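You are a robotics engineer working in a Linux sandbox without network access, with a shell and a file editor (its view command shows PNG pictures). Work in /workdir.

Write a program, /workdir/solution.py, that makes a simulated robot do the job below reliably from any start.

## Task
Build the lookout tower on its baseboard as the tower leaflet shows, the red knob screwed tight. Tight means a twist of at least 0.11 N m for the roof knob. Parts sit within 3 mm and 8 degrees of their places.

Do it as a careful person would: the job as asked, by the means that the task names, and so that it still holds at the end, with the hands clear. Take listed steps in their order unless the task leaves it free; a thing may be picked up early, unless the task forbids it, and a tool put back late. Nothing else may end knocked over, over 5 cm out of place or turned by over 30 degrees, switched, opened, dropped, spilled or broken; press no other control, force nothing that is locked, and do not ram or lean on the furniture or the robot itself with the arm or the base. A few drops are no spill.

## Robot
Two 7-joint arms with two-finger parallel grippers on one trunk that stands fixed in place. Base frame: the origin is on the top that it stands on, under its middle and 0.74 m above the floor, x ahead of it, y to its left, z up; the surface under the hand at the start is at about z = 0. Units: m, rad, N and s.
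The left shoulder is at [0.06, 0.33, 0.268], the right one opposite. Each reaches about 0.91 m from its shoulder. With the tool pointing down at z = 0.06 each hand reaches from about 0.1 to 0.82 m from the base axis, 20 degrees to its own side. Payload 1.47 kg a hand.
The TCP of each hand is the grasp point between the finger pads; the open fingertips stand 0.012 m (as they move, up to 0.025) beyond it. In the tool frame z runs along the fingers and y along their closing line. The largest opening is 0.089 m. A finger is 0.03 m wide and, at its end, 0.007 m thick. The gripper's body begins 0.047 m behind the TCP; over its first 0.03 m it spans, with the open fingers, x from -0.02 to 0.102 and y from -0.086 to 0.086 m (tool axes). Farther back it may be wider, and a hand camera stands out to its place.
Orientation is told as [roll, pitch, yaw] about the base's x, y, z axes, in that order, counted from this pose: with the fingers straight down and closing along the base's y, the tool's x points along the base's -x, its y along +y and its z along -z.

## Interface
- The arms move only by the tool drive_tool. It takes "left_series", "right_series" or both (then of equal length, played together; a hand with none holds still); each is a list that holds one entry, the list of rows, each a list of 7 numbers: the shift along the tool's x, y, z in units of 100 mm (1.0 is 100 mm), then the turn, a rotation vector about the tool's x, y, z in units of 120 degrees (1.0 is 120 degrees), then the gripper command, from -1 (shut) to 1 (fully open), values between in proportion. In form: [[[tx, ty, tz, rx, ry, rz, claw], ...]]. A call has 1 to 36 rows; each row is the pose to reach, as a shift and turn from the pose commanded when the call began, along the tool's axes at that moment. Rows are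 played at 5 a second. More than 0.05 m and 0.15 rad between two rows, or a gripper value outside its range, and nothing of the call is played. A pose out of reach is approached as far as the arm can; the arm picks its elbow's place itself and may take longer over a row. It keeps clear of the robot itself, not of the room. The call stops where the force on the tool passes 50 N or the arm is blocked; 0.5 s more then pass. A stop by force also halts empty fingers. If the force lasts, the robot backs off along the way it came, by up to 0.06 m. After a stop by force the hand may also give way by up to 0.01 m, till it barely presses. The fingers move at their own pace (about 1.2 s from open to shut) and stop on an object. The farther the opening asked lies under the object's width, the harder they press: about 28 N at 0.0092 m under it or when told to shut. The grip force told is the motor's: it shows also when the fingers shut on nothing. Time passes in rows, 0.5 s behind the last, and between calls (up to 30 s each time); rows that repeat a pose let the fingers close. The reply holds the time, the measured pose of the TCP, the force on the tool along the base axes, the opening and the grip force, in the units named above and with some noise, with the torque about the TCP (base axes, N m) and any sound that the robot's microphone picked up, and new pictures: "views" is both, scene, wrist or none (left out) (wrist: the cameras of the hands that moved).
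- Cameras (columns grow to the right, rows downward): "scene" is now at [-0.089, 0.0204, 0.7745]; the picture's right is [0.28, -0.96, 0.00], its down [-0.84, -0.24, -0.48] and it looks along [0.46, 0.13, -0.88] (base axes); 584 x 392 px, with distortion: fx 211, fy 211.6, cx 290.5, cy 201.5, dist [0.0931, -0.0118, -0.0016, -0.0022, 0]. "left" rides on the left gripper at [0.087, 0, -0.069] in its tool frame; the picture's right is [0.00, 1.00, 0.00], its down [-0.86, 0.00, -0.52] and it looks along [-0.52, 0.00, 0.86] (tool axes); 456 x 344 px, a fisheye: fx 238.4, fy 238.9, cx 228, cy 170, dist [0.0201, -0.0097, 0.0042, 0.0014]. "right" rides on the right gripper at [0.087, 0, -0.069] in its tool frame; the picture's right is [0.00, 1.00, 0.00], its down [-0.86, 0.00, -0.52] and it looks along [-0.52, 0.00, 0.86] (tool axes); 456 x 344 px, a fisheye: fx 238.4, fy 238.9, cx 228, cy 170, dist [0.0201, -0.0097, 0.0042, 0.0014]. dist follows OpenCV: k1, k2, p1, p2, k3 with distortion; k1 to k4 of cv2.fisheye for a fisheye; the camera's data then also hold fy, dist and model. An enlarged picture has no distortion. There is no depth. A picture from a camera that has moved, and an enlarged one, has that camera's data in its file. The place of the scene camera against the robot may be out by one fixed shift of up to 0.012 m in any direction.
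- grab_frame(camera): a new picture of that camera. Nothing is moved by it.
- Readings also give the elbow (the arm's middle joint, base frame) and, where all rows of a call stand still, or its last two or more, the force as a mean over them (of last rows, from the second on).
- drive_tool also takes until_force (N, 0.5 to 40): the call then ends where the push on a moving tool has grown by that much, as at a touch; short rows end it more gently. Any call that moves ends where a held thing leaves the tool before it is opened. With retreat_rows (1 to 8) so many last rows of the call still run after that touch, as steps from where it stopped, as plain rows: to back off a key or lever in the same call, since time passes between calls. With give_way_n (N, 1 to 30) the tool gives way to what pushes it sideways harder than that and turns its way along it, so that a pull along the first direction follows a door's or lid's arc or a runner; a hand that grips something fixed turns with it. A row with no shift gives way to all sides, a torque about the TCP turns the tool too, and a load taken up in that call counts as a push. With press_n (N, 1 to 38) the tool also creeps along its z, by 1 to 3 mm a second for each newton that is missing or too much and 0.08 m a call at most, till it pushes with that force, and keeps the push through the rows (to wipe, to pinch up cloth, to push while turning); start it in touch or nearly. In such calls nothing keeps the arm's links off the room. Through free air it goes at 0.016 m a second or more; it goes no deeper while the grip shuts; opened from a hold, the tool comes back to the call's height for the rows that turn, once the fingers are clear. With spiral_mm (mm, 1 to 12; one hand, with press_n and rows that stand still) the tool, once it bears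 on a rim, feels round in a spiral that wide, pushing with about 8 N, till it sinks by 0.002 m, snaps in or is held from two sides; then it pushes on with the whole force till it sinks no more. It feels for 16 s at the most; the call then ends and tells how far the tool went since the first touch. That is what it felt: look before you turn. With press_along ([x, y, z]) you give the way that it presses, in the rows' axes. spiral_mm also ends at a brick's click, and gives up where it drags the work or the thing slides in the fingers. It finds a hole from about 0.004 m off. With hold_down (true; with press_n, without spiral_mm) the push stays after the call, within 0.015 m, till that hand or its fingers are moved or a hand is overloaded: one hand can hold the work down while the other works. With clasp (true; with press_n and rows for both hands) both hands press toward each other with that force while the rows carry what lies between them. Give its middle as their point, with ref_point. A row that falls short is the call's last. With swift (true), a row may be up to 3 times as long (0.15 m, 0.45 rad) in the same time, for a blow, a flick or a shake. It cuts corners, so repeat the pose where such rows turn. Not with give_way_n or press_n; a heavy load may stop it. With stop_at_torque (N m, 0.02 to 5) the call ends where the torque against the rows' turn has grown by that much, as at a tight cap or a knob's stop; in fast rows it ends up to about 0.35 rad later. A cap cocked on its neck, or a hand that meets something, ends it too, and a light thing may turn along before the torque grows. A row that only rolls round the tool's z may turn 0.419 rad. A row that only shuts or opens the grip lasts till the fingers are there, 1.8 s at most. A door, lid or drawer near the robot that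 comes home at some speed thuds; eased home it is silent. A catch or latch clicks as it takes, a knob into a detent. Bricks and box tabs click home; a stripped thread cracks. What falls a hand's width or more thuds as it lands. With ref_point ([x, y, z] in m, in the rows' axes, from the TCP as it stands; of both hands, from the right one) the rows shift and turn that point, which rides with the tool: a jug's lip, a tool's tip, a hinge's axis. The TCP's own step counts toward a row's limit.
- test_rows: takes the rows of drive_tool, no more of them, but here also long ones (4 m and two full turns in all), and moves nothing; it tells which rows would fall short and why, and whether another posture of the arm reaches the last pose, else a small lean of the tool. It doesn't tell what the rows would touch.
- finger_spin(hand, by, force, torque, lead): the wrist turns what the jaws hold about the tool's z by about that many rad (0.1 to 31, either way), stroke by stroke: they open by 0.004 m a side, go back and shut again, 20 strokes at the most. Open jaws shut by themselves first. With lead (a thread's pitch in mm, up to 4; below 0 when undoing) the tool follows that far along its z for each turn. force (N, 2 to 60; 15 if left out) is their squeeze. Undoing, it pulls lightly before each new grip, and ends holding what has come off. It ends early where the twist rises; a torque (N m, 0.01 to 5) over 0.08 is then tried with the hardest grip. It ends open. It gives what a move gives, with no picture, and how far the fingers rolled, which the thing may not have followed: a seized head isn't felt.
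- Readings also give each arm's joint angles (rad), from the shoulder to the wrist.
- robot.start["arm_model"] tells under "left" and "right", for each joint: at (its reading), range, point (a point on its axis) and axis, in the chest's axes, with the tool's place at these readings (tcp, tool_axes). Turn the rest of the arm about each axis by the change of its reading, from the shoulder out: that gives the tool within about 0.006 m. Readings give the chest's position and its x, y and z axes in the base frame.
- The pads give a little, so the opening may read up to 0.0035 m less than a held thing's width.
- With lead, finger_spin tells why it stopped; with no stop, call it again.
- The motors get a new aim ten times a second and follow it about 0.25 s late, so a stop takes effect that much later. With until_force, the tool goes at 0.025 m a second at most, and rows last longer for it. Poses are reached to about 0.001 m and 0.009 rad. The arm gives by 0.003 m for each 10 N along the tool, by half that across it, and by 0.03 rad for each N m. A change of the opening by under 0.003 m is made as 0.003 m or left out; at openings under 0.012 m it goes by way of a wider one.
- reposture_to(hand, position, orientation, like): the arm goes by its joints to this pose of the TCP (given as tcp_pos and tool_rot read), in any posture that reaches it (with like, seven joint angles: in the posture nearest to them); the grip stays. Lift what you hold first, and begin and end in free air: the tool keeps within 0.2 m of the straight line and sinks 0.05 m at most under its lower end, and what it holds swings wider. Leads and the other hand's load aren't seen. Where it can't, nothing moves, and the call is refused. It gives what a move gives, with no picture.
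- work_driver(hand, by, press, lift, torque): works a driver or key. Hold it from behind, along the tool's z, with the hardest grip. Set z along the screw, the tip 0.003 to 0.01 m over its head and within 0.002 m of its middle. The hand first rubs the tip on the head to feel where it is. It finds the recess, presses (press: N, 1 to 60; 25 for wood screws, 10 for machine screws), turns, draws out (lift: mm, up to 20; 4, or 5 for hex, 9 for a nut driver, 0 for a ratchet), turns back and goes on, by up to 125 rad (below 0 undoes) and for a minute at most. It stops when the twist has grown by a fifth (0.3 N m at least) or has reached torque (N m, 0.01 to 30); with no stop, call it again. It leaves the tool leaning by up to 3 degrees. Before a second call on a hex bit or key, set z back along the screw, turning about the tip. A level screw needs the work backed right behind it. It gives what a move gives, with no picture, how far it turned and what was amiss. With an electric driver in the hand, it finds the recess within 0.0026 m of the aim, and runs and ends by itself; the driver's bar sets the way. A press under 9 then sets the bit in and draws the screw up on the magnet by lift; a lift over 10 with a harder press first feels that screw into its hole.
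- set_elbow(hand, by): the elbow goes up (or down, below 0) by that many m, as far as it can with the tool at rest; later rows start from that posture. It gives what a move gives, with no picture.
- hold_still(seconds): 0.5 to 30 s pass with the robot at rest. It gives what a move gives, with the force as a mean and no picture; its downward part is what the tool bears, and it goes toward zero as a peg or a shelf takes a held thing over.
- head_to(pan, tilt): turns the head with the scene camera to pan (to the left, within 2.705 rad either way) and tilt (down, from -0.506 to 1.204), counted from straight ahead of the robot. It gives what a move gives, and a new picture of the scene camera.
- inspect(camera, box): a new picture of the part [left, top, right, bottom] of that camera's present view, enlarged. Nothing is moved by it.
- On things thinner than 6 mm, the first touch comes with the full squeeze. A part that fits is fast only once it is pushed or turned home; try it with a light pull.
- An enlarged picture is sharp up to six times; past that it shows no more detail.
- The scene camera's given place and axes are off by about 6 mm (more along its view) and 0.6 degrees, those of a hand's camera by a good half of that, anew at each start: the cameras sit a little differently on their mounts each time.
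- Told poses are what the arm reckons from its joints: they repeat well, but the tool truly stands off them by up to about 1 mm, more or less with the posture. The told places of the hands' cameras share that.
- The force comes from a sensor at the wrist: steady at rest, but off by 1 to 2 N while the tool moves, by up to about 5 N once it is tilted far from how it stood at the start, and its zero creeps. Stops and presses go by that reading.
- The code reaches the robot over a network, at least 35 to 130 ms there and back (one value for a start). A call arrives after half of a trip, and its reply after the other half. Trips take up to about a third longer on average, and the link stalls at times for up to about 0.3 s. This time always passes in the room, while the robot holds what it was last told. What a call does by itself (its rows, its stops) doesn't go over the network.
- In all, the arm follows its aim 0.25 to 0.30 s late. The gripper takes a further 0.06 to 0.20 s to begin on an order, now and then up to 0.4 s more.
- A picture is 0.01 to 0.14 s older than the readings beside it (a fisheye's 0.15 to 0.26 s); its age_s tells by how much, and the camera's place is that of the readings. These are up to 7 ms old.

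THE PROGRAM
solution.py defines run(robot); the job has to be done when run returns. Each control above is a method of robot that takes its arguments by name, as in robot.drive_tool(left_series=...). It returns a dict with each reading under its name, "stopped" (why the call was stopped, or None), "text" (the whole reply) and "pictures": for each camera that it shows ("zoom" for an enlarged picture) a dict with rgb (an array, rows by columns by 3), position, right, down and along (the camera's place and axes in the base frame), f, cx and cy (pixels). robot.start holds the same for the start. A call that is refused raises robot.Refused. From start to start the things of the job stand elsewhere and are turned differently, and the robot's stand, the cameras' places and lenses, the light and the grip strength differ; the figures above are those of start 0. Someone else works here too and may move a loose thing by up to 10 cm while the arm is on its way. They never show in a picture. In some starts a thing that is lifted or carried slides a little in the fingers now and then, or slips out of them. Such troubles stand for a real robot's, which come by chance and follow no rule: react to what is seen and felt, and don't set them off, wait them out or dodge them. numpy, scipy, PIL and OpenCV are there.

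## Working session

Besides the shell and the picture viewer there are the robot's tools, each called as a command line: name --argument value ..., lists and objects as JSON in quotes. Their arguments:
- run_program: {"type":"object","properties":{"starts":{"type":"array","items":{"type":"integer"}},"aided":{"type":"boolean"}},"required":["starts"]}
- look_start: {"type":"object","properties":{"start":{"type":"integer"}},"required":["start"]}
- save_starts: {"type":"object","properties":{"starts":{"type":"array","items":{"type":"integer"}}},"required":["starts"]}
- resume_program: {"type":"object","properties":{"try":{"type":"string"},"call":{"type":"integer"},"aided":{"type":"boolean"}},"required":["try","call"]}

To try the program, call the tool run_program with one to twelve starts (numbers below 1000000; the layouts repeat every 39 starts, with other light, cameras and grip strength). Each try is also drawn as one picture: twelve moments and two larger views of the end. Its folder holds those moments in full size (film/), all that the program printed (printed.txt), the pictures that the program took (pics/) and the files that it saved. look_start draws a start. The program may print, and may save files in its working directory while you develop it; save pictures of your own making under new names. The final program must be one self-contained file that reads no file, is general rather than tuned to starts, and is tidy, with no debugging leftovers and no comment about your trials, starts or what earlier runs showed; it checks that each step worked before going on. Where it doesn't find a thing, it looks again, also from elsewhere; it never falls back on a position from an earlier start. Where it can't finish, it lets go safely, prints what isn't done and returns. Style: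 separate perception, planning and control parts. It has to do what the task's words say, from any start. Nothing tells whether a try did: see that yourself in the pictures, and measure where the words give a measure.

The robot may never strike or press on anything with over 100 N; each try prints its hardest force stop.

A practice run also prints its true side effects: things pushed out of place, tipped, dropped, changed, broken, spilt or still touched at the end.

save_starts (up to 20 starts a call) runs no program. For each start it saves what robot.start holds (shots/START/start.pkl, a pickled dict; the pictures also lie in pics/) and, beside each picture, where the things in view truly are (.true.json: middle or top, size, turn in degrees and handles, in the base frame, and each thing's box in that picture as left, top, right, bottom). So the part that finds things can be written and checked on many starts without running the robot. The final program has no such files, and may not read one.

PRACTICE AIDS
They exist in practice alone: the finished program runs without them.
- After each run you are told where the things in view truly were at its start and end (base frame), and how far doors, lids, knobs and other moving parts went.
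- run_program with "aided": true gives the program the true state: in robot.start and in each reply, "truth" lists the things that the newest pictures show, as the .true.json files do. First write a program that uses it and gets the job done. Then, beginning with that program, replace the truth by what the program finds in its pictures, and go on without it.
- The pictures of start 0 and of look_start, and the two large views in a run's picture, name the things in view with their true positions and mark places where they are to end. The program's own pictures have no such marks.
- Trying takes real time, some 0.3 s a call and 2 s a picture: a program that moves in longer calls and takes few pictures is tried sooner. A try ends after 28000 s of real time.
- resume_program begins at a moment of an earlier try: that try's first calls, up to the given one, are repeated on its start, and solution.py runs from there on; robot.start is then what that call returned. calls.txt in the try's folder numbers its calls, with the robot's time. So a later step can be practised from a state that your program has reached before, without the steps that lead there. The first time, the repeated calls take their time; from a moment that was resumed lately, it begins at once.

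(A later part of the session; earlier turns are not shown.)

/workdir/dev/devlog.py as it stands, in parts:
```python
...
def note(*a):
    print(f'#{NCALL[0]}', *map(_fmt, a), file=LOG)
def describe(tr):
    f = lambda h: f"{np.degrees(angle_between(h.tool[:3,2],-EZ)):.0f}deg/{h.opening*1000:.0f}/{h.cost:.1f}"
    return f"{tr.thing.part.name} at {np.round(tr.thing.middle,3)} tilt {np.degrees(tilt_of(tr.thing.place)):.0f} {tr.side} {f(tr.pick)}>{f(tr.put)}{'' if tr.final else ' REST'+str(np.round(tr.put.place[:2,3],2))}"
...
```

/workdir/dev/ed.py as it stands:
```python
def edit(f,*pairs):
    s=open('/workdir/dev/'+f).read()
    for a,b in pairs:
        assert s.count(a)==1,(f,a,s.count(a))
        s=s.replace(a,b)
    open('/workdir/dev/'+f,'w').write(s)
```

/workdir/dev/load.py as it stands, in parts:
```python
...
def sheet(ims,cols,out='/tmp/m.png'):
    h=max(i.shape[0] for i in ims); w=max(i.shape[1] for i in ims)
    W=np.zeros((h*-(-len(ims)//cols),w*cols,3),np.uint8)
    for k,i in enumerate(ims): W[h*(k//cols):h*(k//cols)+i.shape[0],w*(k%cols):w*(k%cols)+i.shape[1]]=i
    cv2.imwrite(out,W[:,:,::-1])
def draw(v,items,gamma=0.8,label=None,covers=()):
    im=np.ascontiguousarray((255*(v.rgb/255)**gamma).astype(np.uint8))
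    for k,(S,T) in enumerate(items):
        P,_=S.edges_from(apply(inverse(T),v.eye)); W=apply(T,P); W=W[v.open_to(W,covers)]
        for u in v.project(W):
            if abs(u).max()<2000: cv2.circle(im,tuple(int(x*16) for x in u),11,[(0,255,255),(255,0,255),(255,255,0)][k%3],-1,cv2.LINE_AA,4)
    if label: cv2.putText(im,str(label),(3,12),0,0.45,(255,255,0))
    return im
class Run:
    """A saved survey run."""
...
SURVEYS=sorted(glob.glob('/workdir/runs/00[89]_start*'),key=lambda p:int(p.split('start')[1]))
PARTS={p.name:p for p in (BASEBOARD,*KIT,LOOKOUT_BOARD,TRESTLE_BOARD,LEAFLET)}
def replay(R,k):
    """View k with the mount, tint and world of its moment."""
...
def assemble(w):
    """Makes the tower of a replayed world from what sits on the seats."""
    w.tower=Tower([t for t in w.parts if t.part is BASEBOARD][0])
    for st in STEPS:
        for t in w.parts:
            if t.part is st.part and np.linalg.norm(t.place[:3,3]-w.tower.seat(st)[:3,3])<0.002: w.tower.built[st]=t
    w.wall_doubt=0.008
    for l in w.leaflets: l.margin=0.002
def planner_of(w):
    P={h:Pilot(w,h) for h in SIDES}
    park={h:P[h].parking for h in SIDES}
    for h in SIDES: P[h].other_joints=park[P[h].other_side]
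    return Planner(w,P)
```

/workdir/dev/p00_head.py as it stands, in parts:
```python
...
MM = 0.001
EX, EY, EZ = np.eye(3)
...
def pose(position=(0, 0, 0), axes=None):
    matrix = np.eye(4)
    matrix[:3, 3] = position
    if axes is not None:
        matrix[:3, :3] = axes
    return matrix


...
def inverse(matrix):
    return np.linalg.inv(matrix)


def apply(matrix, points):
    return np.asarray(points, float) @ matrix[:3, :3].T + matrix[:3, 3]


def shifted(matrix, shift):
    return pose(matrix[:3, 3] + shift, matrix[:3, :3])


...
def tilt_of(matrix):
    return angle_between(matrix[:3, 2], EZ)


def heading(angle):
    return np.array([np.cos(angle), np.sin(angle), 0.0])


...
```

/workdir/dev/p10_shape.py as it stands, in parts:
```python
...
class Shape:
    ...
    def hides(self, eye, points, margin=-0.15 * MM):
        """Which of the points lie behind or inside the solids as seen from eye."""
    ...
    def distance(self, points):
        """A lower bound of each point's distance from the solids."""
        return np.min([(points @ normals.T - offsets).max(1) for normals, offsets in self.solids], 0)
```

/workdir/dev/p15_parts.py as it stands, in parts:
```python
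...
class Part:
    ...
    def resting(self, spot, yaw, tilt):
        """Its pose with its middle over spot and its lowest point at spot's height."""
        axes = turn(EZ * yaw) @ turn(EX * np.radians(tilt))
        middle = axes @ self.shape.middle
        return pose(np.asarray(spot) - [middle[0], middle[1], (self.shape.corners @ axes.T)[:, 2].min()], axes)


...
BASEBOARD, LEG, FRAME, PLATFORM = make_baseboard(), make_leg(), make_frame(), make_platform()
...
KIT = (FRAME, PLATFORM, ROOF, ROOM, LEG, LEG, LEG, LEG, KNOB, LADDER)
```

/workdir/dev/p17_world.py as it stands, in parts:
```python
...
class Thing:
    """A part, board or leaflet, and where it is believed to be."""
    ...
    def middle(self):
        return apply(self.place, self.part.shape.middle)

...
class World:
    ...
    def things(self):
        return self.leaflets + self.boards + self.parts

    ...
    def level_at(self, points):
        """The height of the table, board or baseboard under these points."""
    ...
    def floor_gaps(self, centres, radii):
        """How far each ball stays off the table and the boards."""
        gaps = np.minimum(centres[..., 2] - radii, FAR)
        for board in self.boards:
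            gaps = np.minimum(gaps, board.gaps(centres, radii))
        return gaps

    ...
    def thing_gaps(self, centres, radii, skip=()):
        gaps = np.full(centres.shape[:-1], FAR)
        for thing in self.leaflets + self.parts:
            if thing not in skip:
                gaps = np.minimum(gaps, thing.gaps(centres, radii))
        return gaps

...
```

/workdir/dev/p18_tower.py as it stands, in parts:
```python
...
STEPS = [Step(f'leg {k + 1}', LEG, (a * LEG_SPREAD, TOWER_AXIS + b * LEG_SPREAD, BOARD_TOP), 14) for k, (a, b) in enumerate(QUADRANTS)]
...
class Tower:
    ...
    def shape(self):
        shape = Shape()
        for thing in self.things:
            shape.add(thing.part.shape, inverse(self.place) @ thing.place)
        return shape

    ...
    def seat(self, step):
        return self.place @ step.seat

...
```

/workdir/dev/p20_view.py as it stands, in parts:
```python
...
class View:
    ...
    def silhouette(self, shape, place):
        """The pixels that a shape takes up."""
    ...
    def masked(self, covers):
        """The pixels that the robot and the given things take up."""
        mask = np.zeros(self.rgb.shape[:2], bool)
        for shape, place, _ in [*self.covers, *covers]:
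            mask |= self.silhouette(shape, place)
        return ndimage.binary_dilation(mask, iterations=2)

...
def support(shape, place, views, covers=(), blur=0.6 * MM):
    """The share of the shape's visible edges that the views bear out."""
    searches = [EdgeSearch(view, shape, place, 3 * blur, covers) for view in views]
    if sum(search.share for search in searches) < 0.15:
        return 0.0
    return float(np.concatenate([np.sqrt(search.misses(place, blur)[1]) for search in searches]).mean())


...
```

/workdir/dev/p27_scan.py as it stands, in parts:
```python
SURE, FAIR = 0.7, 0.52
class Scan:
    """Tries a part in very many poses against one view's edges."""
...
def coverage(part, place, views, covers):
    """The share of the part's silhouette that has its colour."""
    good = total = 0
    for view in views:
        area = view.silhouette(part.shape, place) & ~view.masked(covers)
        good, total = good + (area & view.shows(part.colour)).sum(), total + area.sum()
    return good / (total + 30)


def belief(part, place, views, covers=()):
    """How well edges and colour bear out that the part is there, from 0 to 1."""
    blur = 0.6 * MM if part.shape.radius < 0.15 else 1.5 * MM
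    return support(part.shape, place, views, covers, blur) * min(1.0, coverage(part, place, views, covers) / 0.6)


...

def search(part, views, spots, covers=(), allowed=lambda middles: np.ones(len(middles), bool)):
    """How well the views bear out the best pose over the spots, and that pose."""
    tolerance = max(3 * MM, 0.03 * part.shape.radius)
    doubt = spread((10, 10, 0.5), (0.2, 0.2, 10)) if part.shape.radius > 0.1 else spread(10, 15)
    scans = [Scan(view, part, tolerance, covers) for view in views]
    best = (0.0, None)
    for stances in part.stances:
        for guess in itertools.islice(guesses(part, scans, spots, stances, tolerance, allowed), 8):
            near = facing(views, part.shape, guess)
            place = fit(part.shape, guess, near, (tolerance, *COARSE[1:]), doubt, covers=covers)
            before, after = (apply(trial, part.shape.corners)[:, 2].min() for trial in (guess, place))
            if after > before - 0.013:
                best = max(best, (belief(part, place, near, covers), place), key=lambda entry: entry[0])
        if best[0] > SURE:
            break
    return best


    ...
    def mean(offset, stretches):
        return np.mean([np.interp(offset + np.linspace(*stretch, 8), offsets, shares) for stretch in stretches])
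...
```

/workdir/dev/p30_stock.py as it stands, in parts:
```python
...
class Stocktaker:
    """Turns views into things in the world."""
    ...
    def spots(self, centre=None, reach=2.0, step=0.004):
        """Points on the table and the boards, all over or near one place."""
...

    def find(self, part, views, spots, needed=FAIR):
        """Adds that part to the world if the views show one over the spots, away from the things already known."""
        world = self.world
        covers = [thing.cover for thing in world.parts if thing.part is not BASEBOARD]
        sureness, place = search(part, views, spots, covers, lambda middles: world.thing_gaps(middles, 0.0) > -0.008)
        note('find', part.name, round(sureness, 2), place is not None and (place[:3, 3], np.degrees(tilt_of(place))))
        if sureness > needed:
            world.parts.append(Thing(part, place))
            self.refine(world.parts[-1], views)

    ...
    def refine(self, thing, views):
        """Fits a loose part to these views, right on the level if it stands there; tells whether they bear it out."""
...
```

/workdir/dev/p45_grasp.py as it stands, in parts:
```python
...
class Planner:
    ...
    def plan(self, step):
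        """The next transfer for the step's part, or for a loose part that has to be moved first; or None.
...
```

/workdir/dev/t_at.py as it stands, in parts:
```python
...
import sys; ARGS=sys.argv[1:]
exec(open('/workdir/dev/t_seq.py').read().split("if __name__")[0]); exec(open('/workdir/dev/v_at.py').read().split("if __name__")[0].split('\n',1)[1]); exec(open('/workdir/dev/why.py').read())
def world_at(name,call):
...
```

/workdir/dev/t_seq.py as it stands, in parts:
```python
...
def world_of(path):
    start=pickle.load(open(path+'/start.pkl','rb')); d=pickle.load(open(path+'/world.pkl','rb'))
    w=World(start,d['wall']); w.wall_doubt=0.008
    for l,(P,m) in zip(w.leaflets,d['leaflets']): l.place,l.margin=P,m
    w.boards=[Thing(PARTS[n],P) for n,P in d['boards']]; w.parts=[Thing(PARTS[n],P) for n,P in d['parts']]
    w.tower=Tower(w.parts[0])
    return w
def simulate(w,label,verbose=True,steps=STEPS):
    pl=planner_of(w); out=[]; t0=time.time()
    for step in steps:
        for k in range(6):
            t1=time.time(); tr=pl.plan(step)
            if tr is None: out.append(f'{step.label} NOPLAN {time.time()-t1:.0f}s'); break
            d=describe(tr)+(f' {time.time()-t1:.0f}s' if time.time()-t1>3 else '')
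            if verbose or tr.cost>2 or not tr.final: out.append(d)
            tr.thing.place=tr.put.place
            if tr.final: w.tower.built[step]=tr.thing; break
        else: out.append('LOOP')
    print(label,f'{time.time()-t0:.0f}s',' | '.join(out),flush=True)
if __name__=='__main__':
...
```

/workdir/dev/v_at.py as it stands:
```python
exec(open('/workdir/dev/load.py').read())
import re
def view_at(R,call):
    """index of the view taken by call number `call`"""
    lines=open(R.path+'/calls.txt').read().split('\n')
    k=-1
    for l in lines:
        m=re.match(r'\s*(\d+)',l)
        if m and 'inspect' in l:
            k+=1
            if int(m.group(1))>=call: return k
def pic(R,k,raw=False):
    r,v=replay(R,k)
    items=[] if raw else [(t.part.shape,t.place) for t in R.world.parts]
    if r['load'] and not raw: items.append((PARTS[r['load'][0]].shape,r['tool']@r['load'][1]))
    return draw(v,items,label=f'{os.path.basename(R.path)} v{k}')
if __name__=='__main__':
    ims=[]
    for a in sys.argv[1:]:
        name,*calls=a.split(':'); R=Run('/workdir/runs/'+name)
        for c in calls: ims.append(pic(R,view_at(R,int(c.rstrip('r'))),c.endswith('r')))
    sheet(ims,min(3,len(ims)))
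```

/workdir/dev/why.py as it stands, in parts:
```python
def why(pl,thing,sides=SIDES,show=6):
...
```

```bash
cd /workdir; cat dev/p00_head.py | sed -n 1,40p; cat dev/p10_shape.py dev/p18_tower.py
```

```text
"""Builds the toy lookout tower: legs, brace frame, platform, room, roof, knob, ladder.

The file has five parts: geometry helpers, models of the parts, perception, planning, control,
and at the end the job itself, step by step.
"""
import collections
import copy
import functools
import heapq
import itertools

import cv2
import numpy as np
from scipy import ndimage
from scipy.spatial.transform import Rotation


# ======================================================================================
# Geometry
# ======================================================================================

MM = 0.001
EX, EY, EZ = np.eye(3)
TOOL_DOWN = np.diag([-1.0, 1.0, -1.0])


def unit(v):
    v = np.asarray(v, float)
    return v / np.maximum(np.linalg.norm(v, axis=-1, keepdims=True), 1e-12)


def wrap(angle, period=2 * np.pi):
    return (angle + period / 2) % period - period / 2


def turn(vector):
    """Rotation matrix of a rotation vector."""
    return cv2.Rodrigues(np.asarray(vector, float).reshape(3, 1))[0]



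# ======================================================================================
# Models of the parts, the arms and the table
# ======================================================================================

class Shape:
    """A rigid thing as convex solids and the edges that a camera sees on it.

    The builders take millimetres; everything stored is in metres.
    """

    def __init__(self, spacing=3.0):
        self.spacing = spacing
        self.solids = []
        self.pieces = []
        self.points = np.zeros((0, 3))
        self.tangents = np.zeros((0, 3))
        self.round_points = np.zeros((0, 3))
        self.round_axes = np.zeros((0, 3))
        self.round_sizes = np.zeros((0, 2))

    def _shares(self, length):
        count = max(1, int(round(length / self.spacing)))
        return (np.arange(count) + 0.5) / count

    def _add_edge(self, points, tangents):
        self.points = np.vstack([self.points, points * MM])
        self.tangents = np.vstack([self.tangents, np.broadcast_to(tangents, points.shape)])

    def _add_round(self, centres, axis, radii, slopes):
        sizes = np.column_stack([np.broadcast_to(values, len(centres)) for values in (radii * MM, slopes)])
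        self.round_points = np.vstack([self.round_points, centres * MM])
        self.round_axes = np.vstack([self.round_axes, np.broadcast_to(axis, centres.shape)])
        self.round_sizes = np.vstack([self.round_sizes, sizes])

    def _add_solid(self, low, high):
        """The convex solid between two matching polygons."""
        after = np.roll(low, -1, axis=0)
        normals = unit(np.cross(after - low, high - low))
        cap = unit(np.cross(low[1] - low[0], low[2] - low[1]))
        normals = np.vstack([normals, -cap, cap])
        offsets = np.einsum('ij,ij->i', normals, np.vstack([low, low[0], high[0]])) * MM
        self.solids.append((normals, offsets))
        self.pieces.append(np.vstack([low, high]) * MM)

    def line(self, a, b):
        a, b = np.asarray(a, float), np.asarray(b, float)
        self._add_edge(a + np.outer(self._shares(np.linalg.norm(b - a)), b - a), unit(b - a))
        return self

    def outline(self, corners):
        for a, b in zip(corners, np.roll(corners, -1, axis=0)):
            self.line(a, b)
        return self

    def circle(self, centre, radius, axis=EZ):
        count = max(12, int(2 * np.pi * radius / self.spacing * 1.5))
        angles = np.arange(count) * 2 * np.pi / count
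        frame = turn_onto(EZ, axis)
        out = np.stack([np.cos(angles), np.sin(angles), 0 * angles], 1) @ frame.T
        self._add_edge(np.asarray(centre) + radius * out, np.cross(axis, out))
        return self

    @staticmethod
    def rectangle(half, z, centre=(0, 0)):
        signs = np.array([[-1, -1], [1, -1], [1, 1], [-1, 1]])
        return np.column_stack([signs * np.asarray(half) + centre, np.full(4, float(z))])

    def block(self, half, z0, z1, centre=(0, 0), top_half=None, edges='low high side'):
        low = self.rectangle(half, z0, centre)
        high = self.rectangle(half if top_half is None else top_half, z1, centre)
        self._add_solid(low, high)
        if 'low' in edges:
            self.outline(low)
        if 'high' in edges:
            self.outline(high)
        if 'side' in edges:
            for a, b in zip(low, high):
                self.line(a, b)
        return self

    def rod(self, a, b, radius, end_radius=None, edges='low high side'):
        a, b = np.asarray(a, float), np.asarray(b, float)
        end_radius = radius if end_radius is None else end_radius
        axis, length = unit(b - a), np.linalg.norm(b - a)
        angles = np.arange(12) * np.pi / 6
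        out = np.stack([np.cos(angles), np.sin(angles), 0 * angles], 1) @ turn_onto(EZ, axis).T
        self._add_solid(a + radius * out, b + end_radius * out)
        if 'low' in edges:
            self.circle(a, radius, axis)
        if 'high' in edges:
            self.circle(b, end_radius, axis)
        if 'side' in edges:
            shares = self._shares(length)
            self._add_round(a + np.outer(shares, b - a), axis, radius + (end_radius - radius) * shares, (end_radius - radius) / length)
        return self

    def turned(self, profile):
        """A body turned about z from pairs of height and radius; its rounded bulges show only in outline."""
        slants = [np.arctan2(r1 - r0, z1 - z0) for (z0, r0), (z1, r1) in itertools.pairwise(profile)]
        for (z0, r0), (z1, r1) in itertools.pairwise(profile):
            self.rod((0, 0, z0), (0, 0, z1), r0, r1, edges='side')
        for (z, radius), below, above in zip(profile[1:], slants, slants[1:]):
            slopes = np.tan(np.arange(above, below, 0.05))
            self._add_round(np.tile(z * EZ, (len(slopes), 1)), EZ, radius, slopes)
        return self

    def add(self, other, place):
        """Takes over another shape that stands at place (in metres) in this one."""
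        rotation = place[:3, :3]
        for normals, offsets in other.solids:
            self.solids.append((normals @ rotation.T, offsets + normals @ rotation.T @ place[:3, 3]))
        self.pieces += [apply(place, piece) for piece in other.pieces]
        self.points = np.vstack([self.points, apply(place, other.points)])
        self.tangents = np.vstack([self.tangents, other.tangents @ rotation.T])
        self.round_points = np.vstack([self.round_points, apply(place, other.round_points)])
        self.round_axes = np.vstack([self.round_axes, other.round_axes @ rotation.T])
        self.round_sizes = np.vstack([self.round_sizes, other.round_sizes])
        return self

    def corners(self):
        return np.vstack(self.pieces)

    def bounds(self):
        return np.array([self.corners.min(0), self.corners.max(0)])

    @property
    def middle(self):
        return self.bounds.mean(0)

    @property
    def radius(self):
        return float(np.linalg.norm(self.corners - self.middle, axis=1).max())

    def skin(self):
        """Points about 6 mm apart on the edges and round faces."""
        rings = [self.round_points + self.round_sizes[:, :1] * unit(np.cross(self.round_axes, direction))
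                 for direction in unit([[1, 0.1, 0.2], [0.1, 1, 0.2], [-1, -0.1, -0.2], [-0.1, -1, -0.2]])]
        points = np.vstack([self.corners, self.points, *rings])
        return points[np.unique(np.round(points / (6 * MM)), axis=0, return_index=True)[1]]

    def _contours(self, eye):
        """Where the round pieces end as seen from eye."""
        axes, (radii, slopes) = self.round_axes, self.round_sizes.T
        to_eye = eye - self.round_points
        along = np.einsum('ij,ij->i', to_eye, axes)
        across = to_eye - along[:, None] * axes
        cosine = (radii + slopes * along) / np.maximum(np.linalg.norm(across, axis=1), 1e-9)
        real = np.abs(cosine) < 0.98
        front = unit(across) * cosine[:, None]
        side = np.cross(axes, unit(across)) * np.sqrt(np.maximum(1 - cosine ** 2, 0))[:, None]
        outs = (front + side, front - side)
        points = [(self.round_points + radii[:, None] * out)[real] for out in outs]
        tangents = [unit(axes + slopes[:, None] * out)[real] for out in outs]
        return np.vstack(points), np.vstack(tangents)

    def hides(self, eye, points, margin=-0.15 * MM):
        """Which of the points lie behind or inside the solids as seen from eye."""
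        hidden = np.zeros(len(points), bool)
        rays = points - eye
        for normals, offsets in self.solids:
            room = offsets + margin - normals @ eye
            rate = rays @ normals.T
            rate[np.abs(rate) < 1e-12] = 1e-12
            reach = room / rate
            enter = np.where(rate < 0, reach, 0).max(1)
            leave = np.where(rate > 0, reach, 1).min(1)
            hidden |= np.maximum(enter, 0) < np.minimum(leave, 1)
        return hidden

    def edges_from(self, eye):
        """Points and tangents of the edges that can be seen from eye."""
        points, tangents = self._contours(eye)
        points, tangents = np.vstack([self.points, points]), np.vstack([self.tangents, tangents])
        seen = ~self.hides(eye, points)
        seen &= np.linalg.norm(np.cross(unit(points - eye), tangents), axis=1) > 0.12
        return points[seen], tangents[seen]

    def aspects(self):
        """Directions all round, and for each a fixed number of edge points and tangents seen from there."""
        ranks = np.arange(120)
        heights = 1 - (2 * ranks + 1) / len(ranks)
        directions = np.array([np.sqrt(1 - z * z) * heading(2.39996 * k) + z * EZ for k, z in zip(ranks, heights)])
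        points, tangents = np.zeros((2, len(ranks), 44, 3))
        for k, direction in enumerate(directions):
            seen, along = self.edges_from(self.middle + 0.4 * direction)
            if len(seen):
                chosen = np.linspace(0, len(seen) - 1, points.shape[1]).astype(int)
                points[k], tangents[k] = seen[chosen] - self.middle, along[chosen]
        return directions, points, tangents

    def distance(self, points):
        """A lower bound of each point's distance from the solids."""
        return np.min([(points @ normals.T - offsets).max(1) for normals, offsets in self.solids], 0)



class Step:
    """One part to fit: its seat on the baseboard, how far it slides on, and how much of that is screwed (in mm)."""

    def __init__(self, label, part, seat, slide, thread=0.0):
        self.label, self.part = label, part
        self.seat, self.slide, self.thread = pose(np.array(seat) * MM), slide * MM, thread * MM


TOLERANCE = 2.5 * MM
DECK_LEVEL = BOARD_TOP + LEG_TOP
STEPS = [Step(f'leg {k + 1}', LEG, (a * LEG_SPREAD, TOWER_AXIS + b * LEG_SPREAD, BOARD_TOP), 14) for k, (a, b) in enumerate(QUADRANTS)]
STEPS += [Step('brace frame', FRAME, (0, TOWER_AXIS, BOARD_TOP + LEG_SHOULDER), 67), Step('platform', PLATFORM, (0, TOWER_AXIS, DECK_LEVEL), 10.5)]
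STEPS += [Step(part.name, part, (0, TOWER_AXIS, DECK_LEVEL + height), SCREW_TOP - height, thread) for part, height, thread in
          ((ROOM, DECK, 0), (ROOF, DECK + ROOM_HEIGHT, 0), (KNOB, DECK + ROOM_HEIGHT + ROOF_HEIGHT, 8.5))]
STEPS += [Step('ladder', LADDER, (0, -52.9, BOARD_TOP), 10)]
KNOB_STEP = STEPS[-2]


class Tower:
    """The baseboard and what is built on it so far."""

    def __init__(self, baseboard):
        self.baseboard = baseboard
        self.built = {}
        self.in_doubt = False

    @property
    def place(self):
        return self.baseboard.place

    @property
    def things(self):
        return [self.baseboard, *self.built.values()]

    @property
    def steps_left(self):
        return [step for step in STEPS if step not in self.built]

    @property
    def shape(self):
        shape = Shape()
        for thing in self.things:
            shape.add(thing.part.shape, inverse(self.place) @ thing.place)
        return shape

    def move_to(self, place):
        change = place @ inverse(self.place)
        for thing in self.things:
            thing.place = change @ thing.place

    def seat(self, step):
        return self.place @ step.seat

    def bears(self, step, thing):
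        """Whether a loose part is on the step's seat, or on the thread over it."""
        rise = np.clip(thing.place[2, 3] - self.seat(step)[2, 3], 0, step.thread)
        return thing.part is step.part and step.part.mismatch(thing.place, shifted(self.seat(step), EZ * rise)) < TOLERANCE

    def perches(self):
        """Points on and about the tower on which a part may have stuck or landed."""
        across, up = np.arange(-56, 57, 4) * MM, np.arange(BOARD_TOP * MM, self.shape.bounds[1, 2] + 0.01, 0.005)
        return apply(self.place @ pose(EY * TOWER_AXIS * MM), list(itertools.product(across, across, up)))
```

```bash
cd /workdir/dev; python3 - <<'E'
from ed import edit
edit('p27_scan.py',('''    """The share of the part's silhouette that has its colour."""
    good = total = 0
    for view in views:
        area = view.silhouette(part.shape, place) & ~view.masked(covers)
''','''    """The share of the part's silhouette that has its colour, where nothing known stands before it."""
    skin, good, total = apply(place, part.shape.skin), 0, 0
    for view in views:
        before = [(shape, at, margin) for shape, at, margin in covers
                  if shape.hides(apply(inverse(at), view.eye), apply(inverse(at), skin), -1 * MM).mean() > 0.05]
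        area = view.silhouette(part.shape, place) & ~view.masked(before)
'''),('''def belief(part, place, views, covers=()):
    """How well edges and colour bear out that the part is there, from 0 to 1."""
    blur = 0.6 * MM if part.shape.radius < 0.15 else 1.5 * MM
    return support(part.shape, place, views, covers, blur) * min(1.0, coverage(part, place, views, covers) / 0.6)
''','''def sunk_share(part, place, covers):
    """The share of the part's skin that would lie inside known things."""
    return sum(np.mean(shape.distance(apply(inverse(at) @ place, part.shape.skin)) < -2 * MM) for shape, at, _ in covers)


def belief(part, place, views, covers=()):
    """How well edges and colour bear out that the part is there, and how well it has room there, from 0 to 1."""
    blur = 0.6 * MM if part.shape.radius < 0.15 else 1.5 * MM
    return (support(part.shape, place, views, covers, blur) * min(1.0, coverage(part, place, views, covers) / 0.6)
            * max(0.0, 1 - 3 * sunk_share(part, place, covers)))
'''),('''def search(part, views, spots, covers=(), allowed=lambda middles: np.ones(len(middles), bool)):
    """How well the views bear out the best pose over the spots, and that pose."""
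''','''def search(part, views, spots, covers=(), masks=None, allowed=lambda middles: np.ones(len(middles), bool)):
    """How well the views bear out the best pose over the spots, and that pose.

    It is not looked for where the views show the masks; these are the covers unless others are given.
    """
'''),('''    scans = [Scan(view, part, tolerance, covers) for view in views]
''','''    scans = [Scan(view, part, tolerance, covers if masks is None else masks) for view in views]
'''))
edit('p30_stock.py',('''    def find(self, part, views, spots, needed=FAIR):
        """Adds that part to the world if the views show one over the spots, away from the things already known."""
        world = self.world
        covers = [thing.cover for thing in world.parts if thing.part is not BASEBOARD]
        sureness, place = search(part, views, spots, covers, lambda middles: world.thing_gaps(middles, 0.0) > -0.008)
        note(''','''    def _search(self, part, views, spots):
        """The likeliest pose over the spots and its sureness: beside the known parts, else on top of those of other colours."""
        def allowed(middles):
            return world.thing_gaps(middles, 0.0) > -0.008

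        world = self.world
        known = [thing for thing in world.parts if thing.part is not BASEBOARD]
        covers = [thing.cover for thing in known]
        beside = search(part, views, spots, covers, covers, allowed)
        alike = [thing for thing in known if thing.part.colour == part.colour]
        near = spots[world.thing_gaps(spots, 0.0, [*alike, *world.leaflets, world.tower.baseboard]) < 0.025]
        if beside[0] > SURE or not len(near):
            return beside
        heaps = np.unique(np.round(np.vstack([near + EZ * rise * MM for rise in (0, 15, 30, 45)]), 3), axis=0)
        on_top = search(part, views, heaps, covers, [thing.cover for thing in alike], allowed)
        return on_top if on_top[0] > beside[0] + 0.03 else beside

    def find(self, part, views, spots, needed=FAIR):
        """Adds that part to the world if the views show one over the spots."""
        world = self.world
        sureness, place = self._search(part, views, spots)
        note('''))
E
cat > t_top.py <<'E'
"""t_top.py run part call0:call1 ... : searches the part in the views between those calls"""
import sys; ARGS=sys.argv[1:]
exec(open('/workdir/dev/v_at.py').read().split("if __name__")[0])
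np.set_printoptions(precision=4,suppress=True,linewidth=200)
R=Run('/workdir/runs/'+ARGS[0]); part=PARTS[ARGS[1]]; ims=[]
for a in ARGS[2:]:
    c0,c1=map(int,a.split(':')); ks=range(view_at(R,c0),view_at(R,c1)+1)
    for k in ks: r,v=replay(R,k)
    w=R.world; assemble(w); w.parts=[t for t in w.parts if not (t.part is part and tilt_of(t.place)>0.2)]
    vs=[R.views[k] for k in ks]; S=Stocktaker(w); t0=time.time()
    s,P=S._search(part,vs,S.spots(r['point'],0.17 if r['radius']<0.25 else 0.36))
    print(a,list(ks),round(s,2),P is not None and (apply(P,part.shape.middle),round(np.degrees(tilt_of(P)))),f'{time.time()-t0:.1f}s')
    if P is not None:
        t=Thing(part,P); w.parts.append(t); ok=S.refine(t,vs); print('   refined',ok,t.middle,round(np.degrees(tilt_of(t.place))))
        ims.append(draw(vs[-1],[(part.shape,t.place)],label=a))
sheet(ims,3)
E
python3 t_top.py 023_start27 leg 101:109 110:121 122:130 318:328 347:355 419:428
```

```text
101:109 [30, 31, 32] 0.68 (array([0.3197, 0.3727, 0.0379]), 90) 5.9s
   refined True [0.3197 0.3727 0.0378] 89
110:121 [33, 34, 35, 36] 0.64 (array([0.3193, 0.3726, 0.0442]), 84) 8.1s
   refined True [0.3193 0.3727 0.0446] 83
122:130 [37, 38, 39] 0.72 (array([0.3199, 0.3726, 0.0382]), 90) 2.4s
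   refined True [0.32   0.3726 0.0382] 90
318:328 [85, 86, 87] 0.73 (array([0.3254, 0.3844, 0.0393]), 88) 3.4s
   refined True [0.3255 0.3844 0.0394] 88
347:355 [94, 95, 96] 0.68 (array([0.3252, 0.384 , 0.0377]), 90) 5.6s
   refined True [0.3253 0.3841 0.0376] 90
419:428 [114, 115, 116] 0.72 (array([0.3253, 0.3838, 0.0383]), 90) 3.5s
   refined True [0.3253 0.3839 0.0382] 90
```

View /tmp/m.png

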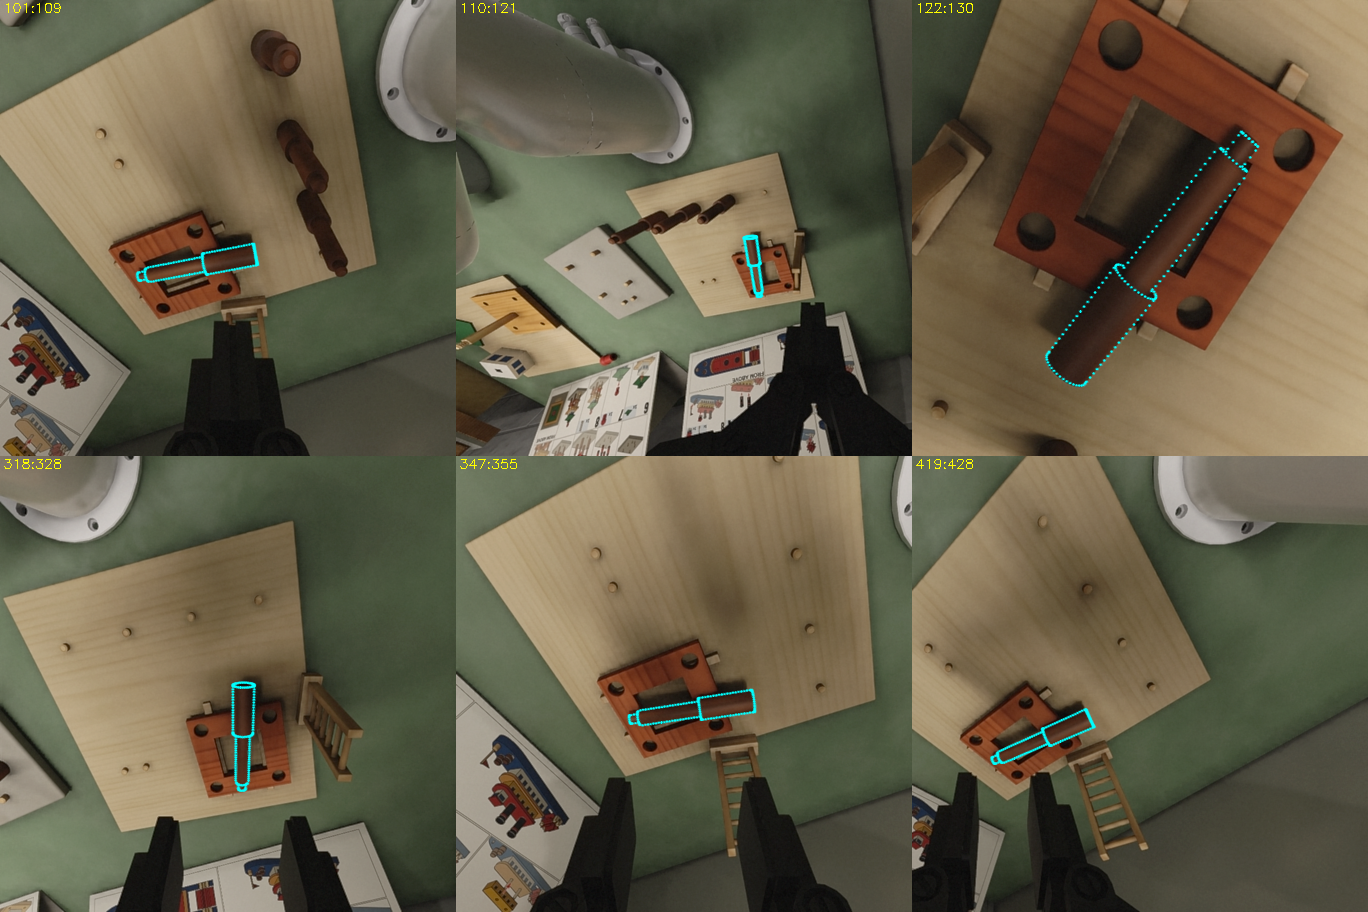

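```bash
cd /workdir/dev; cat > t_false.py <<'E'
"""searches for parts that are not there, in the survey views"""
import sys; ARGS=sys.argv[1:]
exec(open('/workdir/dev/v_at.py').read().split("if __name__")[0])
for name in ARGS:
    R=Run('/workdir/runs/'+name)
    first=next(k for k,r in enumerate(R.recs) if len(r['parts'])>=15)
    ks=[k for k in range(first) if R.recs[k]['radius']>0.2][:10]
    for k in range(first+1): replay(R,k)
    w=R.world; assemble(w); vs=[R.views[k] for k in ks]; S=Stocktaker(w); out=[]; t0=time.time()
    for part in dict.fromkeys(KIT):
        s,P=S._search(part,vs,S.spots()); out.append(f'{part.name[:5]} {s:.2f}'+(f'{np.round(P[:3,3],2)}' if s>0.42 else ''))
    print(name,len(ks),*out,f'{time.time()-t0:.0f}s',flush=True)
E
export OMP_NUM_THREADS=1 OPENBLAS_NUM_THREADS=1; nohup python3 t_false.py 023_start{15,23,24,27,28,31,36,39,41,44,59,77} 022_start{16,6,4} > /tmp/false.txt 2>&1 &
cd /workdir/dev; cat > t_roll.py <<'E'
"""t_roll.py seed n : a leg dropped near the rack or on the way, rolled until it meets something"""
import sys; ARGS=sys.argv[1:]; sys.argv=sys.argv[:1]
exec(open('/workdir/dev/t_seq.py').read().split("if __name__")[0]); exec(open('/workdir/dev/why.py').read())
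rng=np.random.default_rng(int(ARGS[0]))
def blocked(w,t,P):
    sk=apply(P,t.part.shape.skin)
    col=min(np.linalg.norm(sk[:,:2]-a.shoulder[:2],axis=1).min()-0.063 for a in w.arms.values())
    pole=np.linalg.norm(sk[:,:2],axis=1).min()-0.05
    return min(col,pole,w.wall-sk[:,1].max(),w.thing_gaps(sk,0.0,[t]).min(),w.floor_gaps(sk+EZ*0.001,0.0).min()+0.0005)<0
def scene(rng):
    path=SURVEYS[rng.integers(len(SURVEYS))]; w=world_of(path)
    legs=[t for t in w.loose if t.part is LEG]; rng.shuffle(legs)
    t=legs[0]; home=t.middle
    for st,l in zip(STEPS[:3],legs[1:]): l.place=w.tower.seat(st); w.tower.built[st]=l
    def rest(spot,yaw):
        P=LEG.resting(spot*[1,1,0],yaw,90); return shifted(P,EZ*w.level_at(apply(P,np.outer([0.005,0.024,0.045],EZ))).max())
    while True:
        drop=home+(w.tower.place[:3,3]-home)*max(0,rng.uniform(-1,1)); yaw=rng.uniform(0,7)
        spot=drop+heading(yaw-np.pi/2)*rng.uniform(0,0.08)+rng.normal(0,0.015,3)
        if not blocked(w,t,rest(spot,yaw)): break
    d=heading(yaw)*rng.choice([-1,1]); P=rest(spot,yaw)
    for k in range(int(rng.exponential(0.07)/0.002)):
        Q=rest(spot+d*0.002,yaw)
        if blocked(w,t,Q) or Q[2,3]>P[2,3]+1e-4 or Q[0,3]<-0.03: break
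        spot,P=spot+d*0.002,Q
    t.place=P
    return path,w,t
if __name__=='__main__':
  for n in range(int(ARGS[1])):
    path,w,t=scene(rng)
    if len(ARGS)>2 and str(n) not in ARGS[2:]: continue
    pl=planner_of(w); t0=time.time(); tr=pl.plan(STEPS[3])
    r=np.linalg.norm(apply(t.place,np.outer([0,0.115],EZ))[:,:2]-w.arms['left'].shoulder[:2],axis=1)
    print(n,path.split('start')[1],t.middle.round(3),t.place[:2,2].round(1),'r',r.round(2),'wall',round(w.wall-t.middle[1],2),describe(tr) if tr else 'NOPLAN',f'{time.time()-t0:.0f}s',flush=True)
    if not tr: why(pl,t,show=0)
E
timeout 550 python3 t_roll.py 1 60 > /tmp/roll1.txt; cat /tmp/roll1.txt
```

```text
0 13 [0.269 0.503 0.019] [ 0.3 -0.9] r [0.3  0.26] wall 0.19 leg l 15°/42/0.0>90°/42/1.9 REST[0.14 0.53]t0 2s
1 14 [0.239 0.494 0.019] [-0.7 -0.7] r [0.3  0.19] wall 0.15 leg l 15°/25/1.7>90°/42/1.4 REST[0.42 0.24]t0 2s
2 14 [0.28  0.385 0.019] [ 0.5 -0.9] r [0.22 0.25] wall 0.26 leg l 15°/42/0.5>75°/42/1.7 REST[0.3  0.34]t0 2s
3 21 [0.241 0.24  0.01 ] [-0.4  0.9] r [0.25 0.16] wall 0.51 leg r 15°/42/1.2>90°/42/1.9 REST[0.38 0.28]t0 6s
4 21 [0.291 0.192 0.01 ] [ 1.  -0.2] r [0.21 0.32] wall 0.55 leg l 15°/25/0.6>90°/42/2.1 REST[0.14 0.1 ]t0 3s
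5 13 [0.258 0.29  0.019] [-0.4 -0.9] r [0.22 0.2 ] wall 0.41 leg r 15°/42/1.4>75°/42/0.9 REST[0.28 0.35]t0 12s
6 34 [0.136 0.572 0.019] [0.4 0.9] r [0.2  0.31] wall 0.17 leg l 15°/42/0.6>75°/42/0.8 REST[0.4  0.34]t0 1s
7 21 [0.267 0.352 0.019] [0.1 1. ] r [0.2  0.23] wall 0.39 leg l 15°/42/1.0>75°/42/1.2 REST[0.3  0.28]t0 2s
8 14 [0.254 0.32  0.019] [ 0.5 -0.9] r [0.17 0.23] wall 0.33 leg l 15°/42/0.9>75°/42/1.7 REST[0.3  0.34]t0 3s
9 0 [0.162 0.595 0.019] [-0.8  0.6] r [0.28 0.3 ] wall 0.15 leg l 33°/42/0.1>60°/42/0.6 REST[0.14 0.58]t0 3s
10 12 [0.304 0.445 0.019] [0.4 0.9] r [0.23 0.31] wall 0.2 ladde l 17°/68/0.8>75°/68/1.2 REST[0.38 0.2 ]t0 2s
11 30 [0.147 0.291 0.019] [-0.4  0.9] r [0.14 0.07] wall 0.26 NOPLAN 1s
left {'floor': 26, 'around': 6}
right {'floor': 26, 'around': 6}
12 21 [0.296 0.423 0.019] [0.9 0.5] r [0.2  0.31] wall 0.32 leg l 15°/48/0.2>75°/48/2.0 REST[0.28 0.38]t0 2s
13 21 [0.219 0.384 0.019] [0. 1.] r [0.16 0.2 ] wall 0.36 NOPLAN 0s
left {'floor': 32}
right {'floor': 32}
14 14 [0.254 0.393 0.019] [-0.4  0.9] r [0.22 0.2 ] wall 0.25 leg l 15°/42/0.4>90°/42/1.5 REST[ 0.16 -0.  ]t0 3s
15 13 [0.254 0.413 0.019] [-0.9  0.5] r [0.25 0.18] wall 0.28 leg l 15°/48/0.5>15°/48/0.3 REST[0.31 0.3 ]t90 9s
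16 12 [0.224 0.366 0.019] [-0.1  1. ] r [0.17 0.18] wall 0.28 ladde l 17°/68/0.8>75°/68/1.2 REST[0.38 0.2 ]t0 1s
17 10 [0.286 0.406 0.019] [0.7 0.7] r [0.19 0.29] wall 0.34 leg l 15°/42/0.0>75°/42/1.2 REST[0.3 0.4]t0 1s
18 1 [0.208 0.121 0.01 ] [-0.7 -0.7] r [0.25 0.27] wall 0.52 leg l 15°/25/0.6>75°/42/1.6 REST[0.24 0.2 ]t0 3s
19 13 [0.269 0.25  0.032] [0.6 0.8] r [0.21 0.25] wall 0.45 leg l 52°/42/0.3>45°/42/0.3 REST[0.28 0.35]t0 4s
20 13 [0.144 0.501 0.019] [-0.8  0.6] r [0.19 0.21] wall 0.2 leg l 30°/42/0.6>60°/42/1.0 REST[0.14 0.53]t0 4s
21 12 [0.275 0.245 0.019] [ 0.3 -0.9] r [0.2  0.27] wall 0.4 ladde l 17°/68/0.8>75°/68/0.7 REST[0.4  0.18]t0 2s
22 9 [0.234 0.203 0.019] [ 0.4 -0.9] r [0.17 0.27] wall 0.34 leg r 0°/42/0.9>90°/32/2.9 REST[ 0.14 -0.06]t0 6s
23 29 [0.34  0.239 0.01 ] [ 0.9 -0.3] r [0.24 0.35] wall 0.51 leg l 15°/25/0.5>90°/42/2.0 REST[0.28 0.36]t0 3s
24 14 [0.289 0.496 0.019] [0.5 0.9] r [0.23 0.34] wall 0.15 leg l 15°/48/0.0>75°/48/2.0 REST[0.14 0.14]t0 2s
25 1 [0.274 0.214 0.019] [ 0.5 -0.9] r [0.2  0.29] wall 0.43 leg l 33°/42/0.1>60°/42/0.8 REST[0.24 0.2 ]t0 4s
26 29 [0.264 0.4   0.019] [0.8 0.6] r [0.16 0.27] wall 0.35 leg l 15°/42/0.1>75°/42/1.2 REST[0.14 0.56]t0 2s
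27 17 [0.268 0.153 0.019] [ 1.  -0.1] r [0.23 0.32] wall 0.39 leg l 33°/42/0.1>60°/42/0.3 REST[0.42 0.12]t0 2s
28 17 [0.199 0.295 0.019] [0.6 0.8] r [0.13 0.17] wall 0.25 NOPLAN 4s
left {'floor': 29, 'reach': 3}
right {'floor': 29, 'reach': 1, 'posture': 2}
29 10 [0.192 0.355 0.019] [-0.7 -0.7] r [0.19 0.09] wall 0.39 leg l 30°/42/2.6>90°/42/2.0 REST[0.3 0.4]t0 3s
30 17 [0.226 0.147 0.019] [ 0.6 -0.8] r [0.19 0.3 ] wall 0.4 leg l 15°/48/0.6>75°/48/1.6 REST[0.42 0.12]t0 4s
31 12 [0.285 0.35  0.019] [0.8 0.6] r [0.18 0.28] wall 0.3 ladde l 17°/68/0.8>75°/68/1.2 REST[0.38 0.2 ]t0 1s
32 12 [0.243 0.325 0.019] [0.2 1. ] r [0.18 0.2 ] wall 0.32 ladde l 17°/68/0.8>75°/68/1.2 REST[0.38 0.2 ]t0 2s
33 29 [0.261 0.28  0.01 ] [-0.9 -0.4] r [0.26 0.16] wall 0.46 leg l 15°/42/1.6>90°/42/1.8 REST[0.18 0.02]t0 6s
34 34 [0.217 0.261 0.032] [-1.  -0.3] r [0.22 0.13] wall 0.49 NOPLAN 2s
left {'floor': 4, 'around': 28}
right {'floor': 4, 'around': 28}
35 34 [0.186 0.377 0.019] [ 1.  -0.1] r [0.09 0.19] wall 0.37 leg l 33°/42/0.8>60°/42/0.5 REST[0.2  0.02]t0 1s
36 1 [0.359 0.113 0.032] [1.  0.1] r [0.33 0.42] wall 0.53 leg r 15°/42/0.0>75°/42/0.5 REST[0.24 0.2 ]t0 6s
37 14 [0.215 0.236 0.032] [-1.   0.3] r [0.24 0.13] wall 0.41 leg l 45°/42/0.7>90°/42/1.5 REST[ 0.16 -0.  ]t0 4s
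38 10 [0.206 0.51  0.019] [-0.5 -0.9] r [0.29 0.18] wall 0.23 leg l 15°/42/2.2>90°/42/2.0 REST[0.3 0.4]t0 3s
39 12 [0.311 0.239 0.019] [ 0.4 -0.9] r [0.23 0.31] wall 0.41 ladde l 17°/68/0.8>75°/68/1.6 REST[0.22 0.22]t0 2s
40 17 [0.143 0.452 0.019] [-0.5  0.9] r [0.13 0.18] wall 0.09 NOPLAN 7s
left {'floor': 8, 'around': 18, 'opening': 2, 'reach': 3, 'posture': 1}
right {'floor': 8, 'around': 18, 'reach': 6}
41 21 [0.239 0.287 0.019] [-0.4 -0.9] r [0.2  0.18] wall 0.46 leg l 45°/42/0.4>45°/42/0.2 REST[0.3  0.28]t0 2s
42 29 [0.164 0.439 0.019] [-0.8  0.6] r [0.17 0.16] wall 0.31 leg l 47°/32/0.5>45°/42/0.1 REST[0.14 0.56]t0 3s
43 30 [0.165 0.257 0.019] [0.1 1. ] r [0.16 0.11] wall 0.29 NOPLAN 1s
left {'floor': 32}
right {'floor': 32}
44 29 [0.153 0.551 0.019] [-0.6  0.8] r [0.22 0.27] wall 0.19 leg l 33°/42/0.1>60°/42/0.7 REST[0.14 0.56]t0 3s
45 29 [0.244 0.452 0.019] [-0.9 -0.3] r [0.28 0.17] wall 0.29 leg l 15°/27/1.1>15°/27/1.0 REST[0.17 0.51]t90 12s
46 11 [0.252 0.151 0.019] [-0.8 -0.5] r [0.28 0.25] wall 0.39 leg l 33°/42/0.5>60°/42/0.7 REST[0.16 0.11]t0 6s
47 17 [0.207 0.189 0.019] [-0.8  0.6] r [0.26 0.15] wall 0.36 leg r 15°/31/1.4>15°/48/0.2 REST[0.42 0.06]t90 7s
48 16 [ 0.235 -0.136  0.032] [-1.  -0.3] r [0.51 0.5 ] wall 0.68 leg r 15°/21/0.8>90°/42/1.3 REST[0.16 0.05]t0 5s
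49 10 [0.229 0.28  0.01 ] [-1.   0.2] r [0.23 0.12] wall 0.46 NOPLAN 237s
left {'floor': 22, 'around': 6, 'reach': 4}
right {'floor': 22, 'around': 6, 'opening': 2, 'route': 2}
50 0 [0.278 0.612 0.019] [0.8 0.7] r [0.3  0.41] wall 0.13 leg l 15°/42/0.0>90°/42/2.1 REST[0.14 0.58]t0 4s
51 11 [0.28  0.161 0.019] [-0.4 -0.9] r [0.27 0.3 ] wall 0.38 leg l 30°/42/0.1>60°/42/0.7 REST[0.16 0.11]t0 5s
52 11 [0.224 0.317 0.019] [ 0.3 -1. ] r [0.15 0.19] wall 0.23 ladde l 60°/37/0.2>60°/37/0.2 REST[0.16 0.11]t0 9s
53 10 [0.261 0.364 0.019] [ 0. -1.] r [0.22 0.2 ] wall 0.38 leg l 30°/42/2.1>60°/42/0.6 REST[0.18 0.04]t0 12s
54 30 [0.196 0.379 0.019] [ 1.  -0.3] r [0.1  0.19] wall 0.17 NOPLAN 3s
left {'floor': 27, 'reach': 3, 'around': 2}
right {'floor': 27, 'way': 1, 'posture': 2, 'around': 2}
55 10 [0.307 0.33  0.01 ] [1.  0.3] r [0.19 0.3 ] wall 0.42 leg l 15°/27/0.7>75°/48/1.9 REST[0.14 0.12]t0 2s
56 0 [0.236 0.375 0.019] [ 0.3 -1. ] r [0.19 0.19] wall 0.37 leg l 33°/42/0.2>60°/42/0.6 REST[0.14 0.58]t0 3s
57 21 [0.338 0.108 0.032] [ 0.3 -1. ] r [0.31 0.4 ] wall 0.64 NOPLAN 1s
left {'floor': 4, 'around': 28}
right {'floor': 4, 'around': 28}
58 14 [0.247 0.54  0.019] [ 0.9 -0.5] r [0.28 0.3 ] wall 0.11 leg l 33°/48/0.1>60°/48/1.1 REST[0.3  0.34]t0 1s
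59 10 [0.256 0.519 0.019] [-0.1  1. ] r [0.24 0.31] wall 0.23 leg l 15°/42/0.0>75°/42/1.2 REST[0.3 0.4]t0 1s
```

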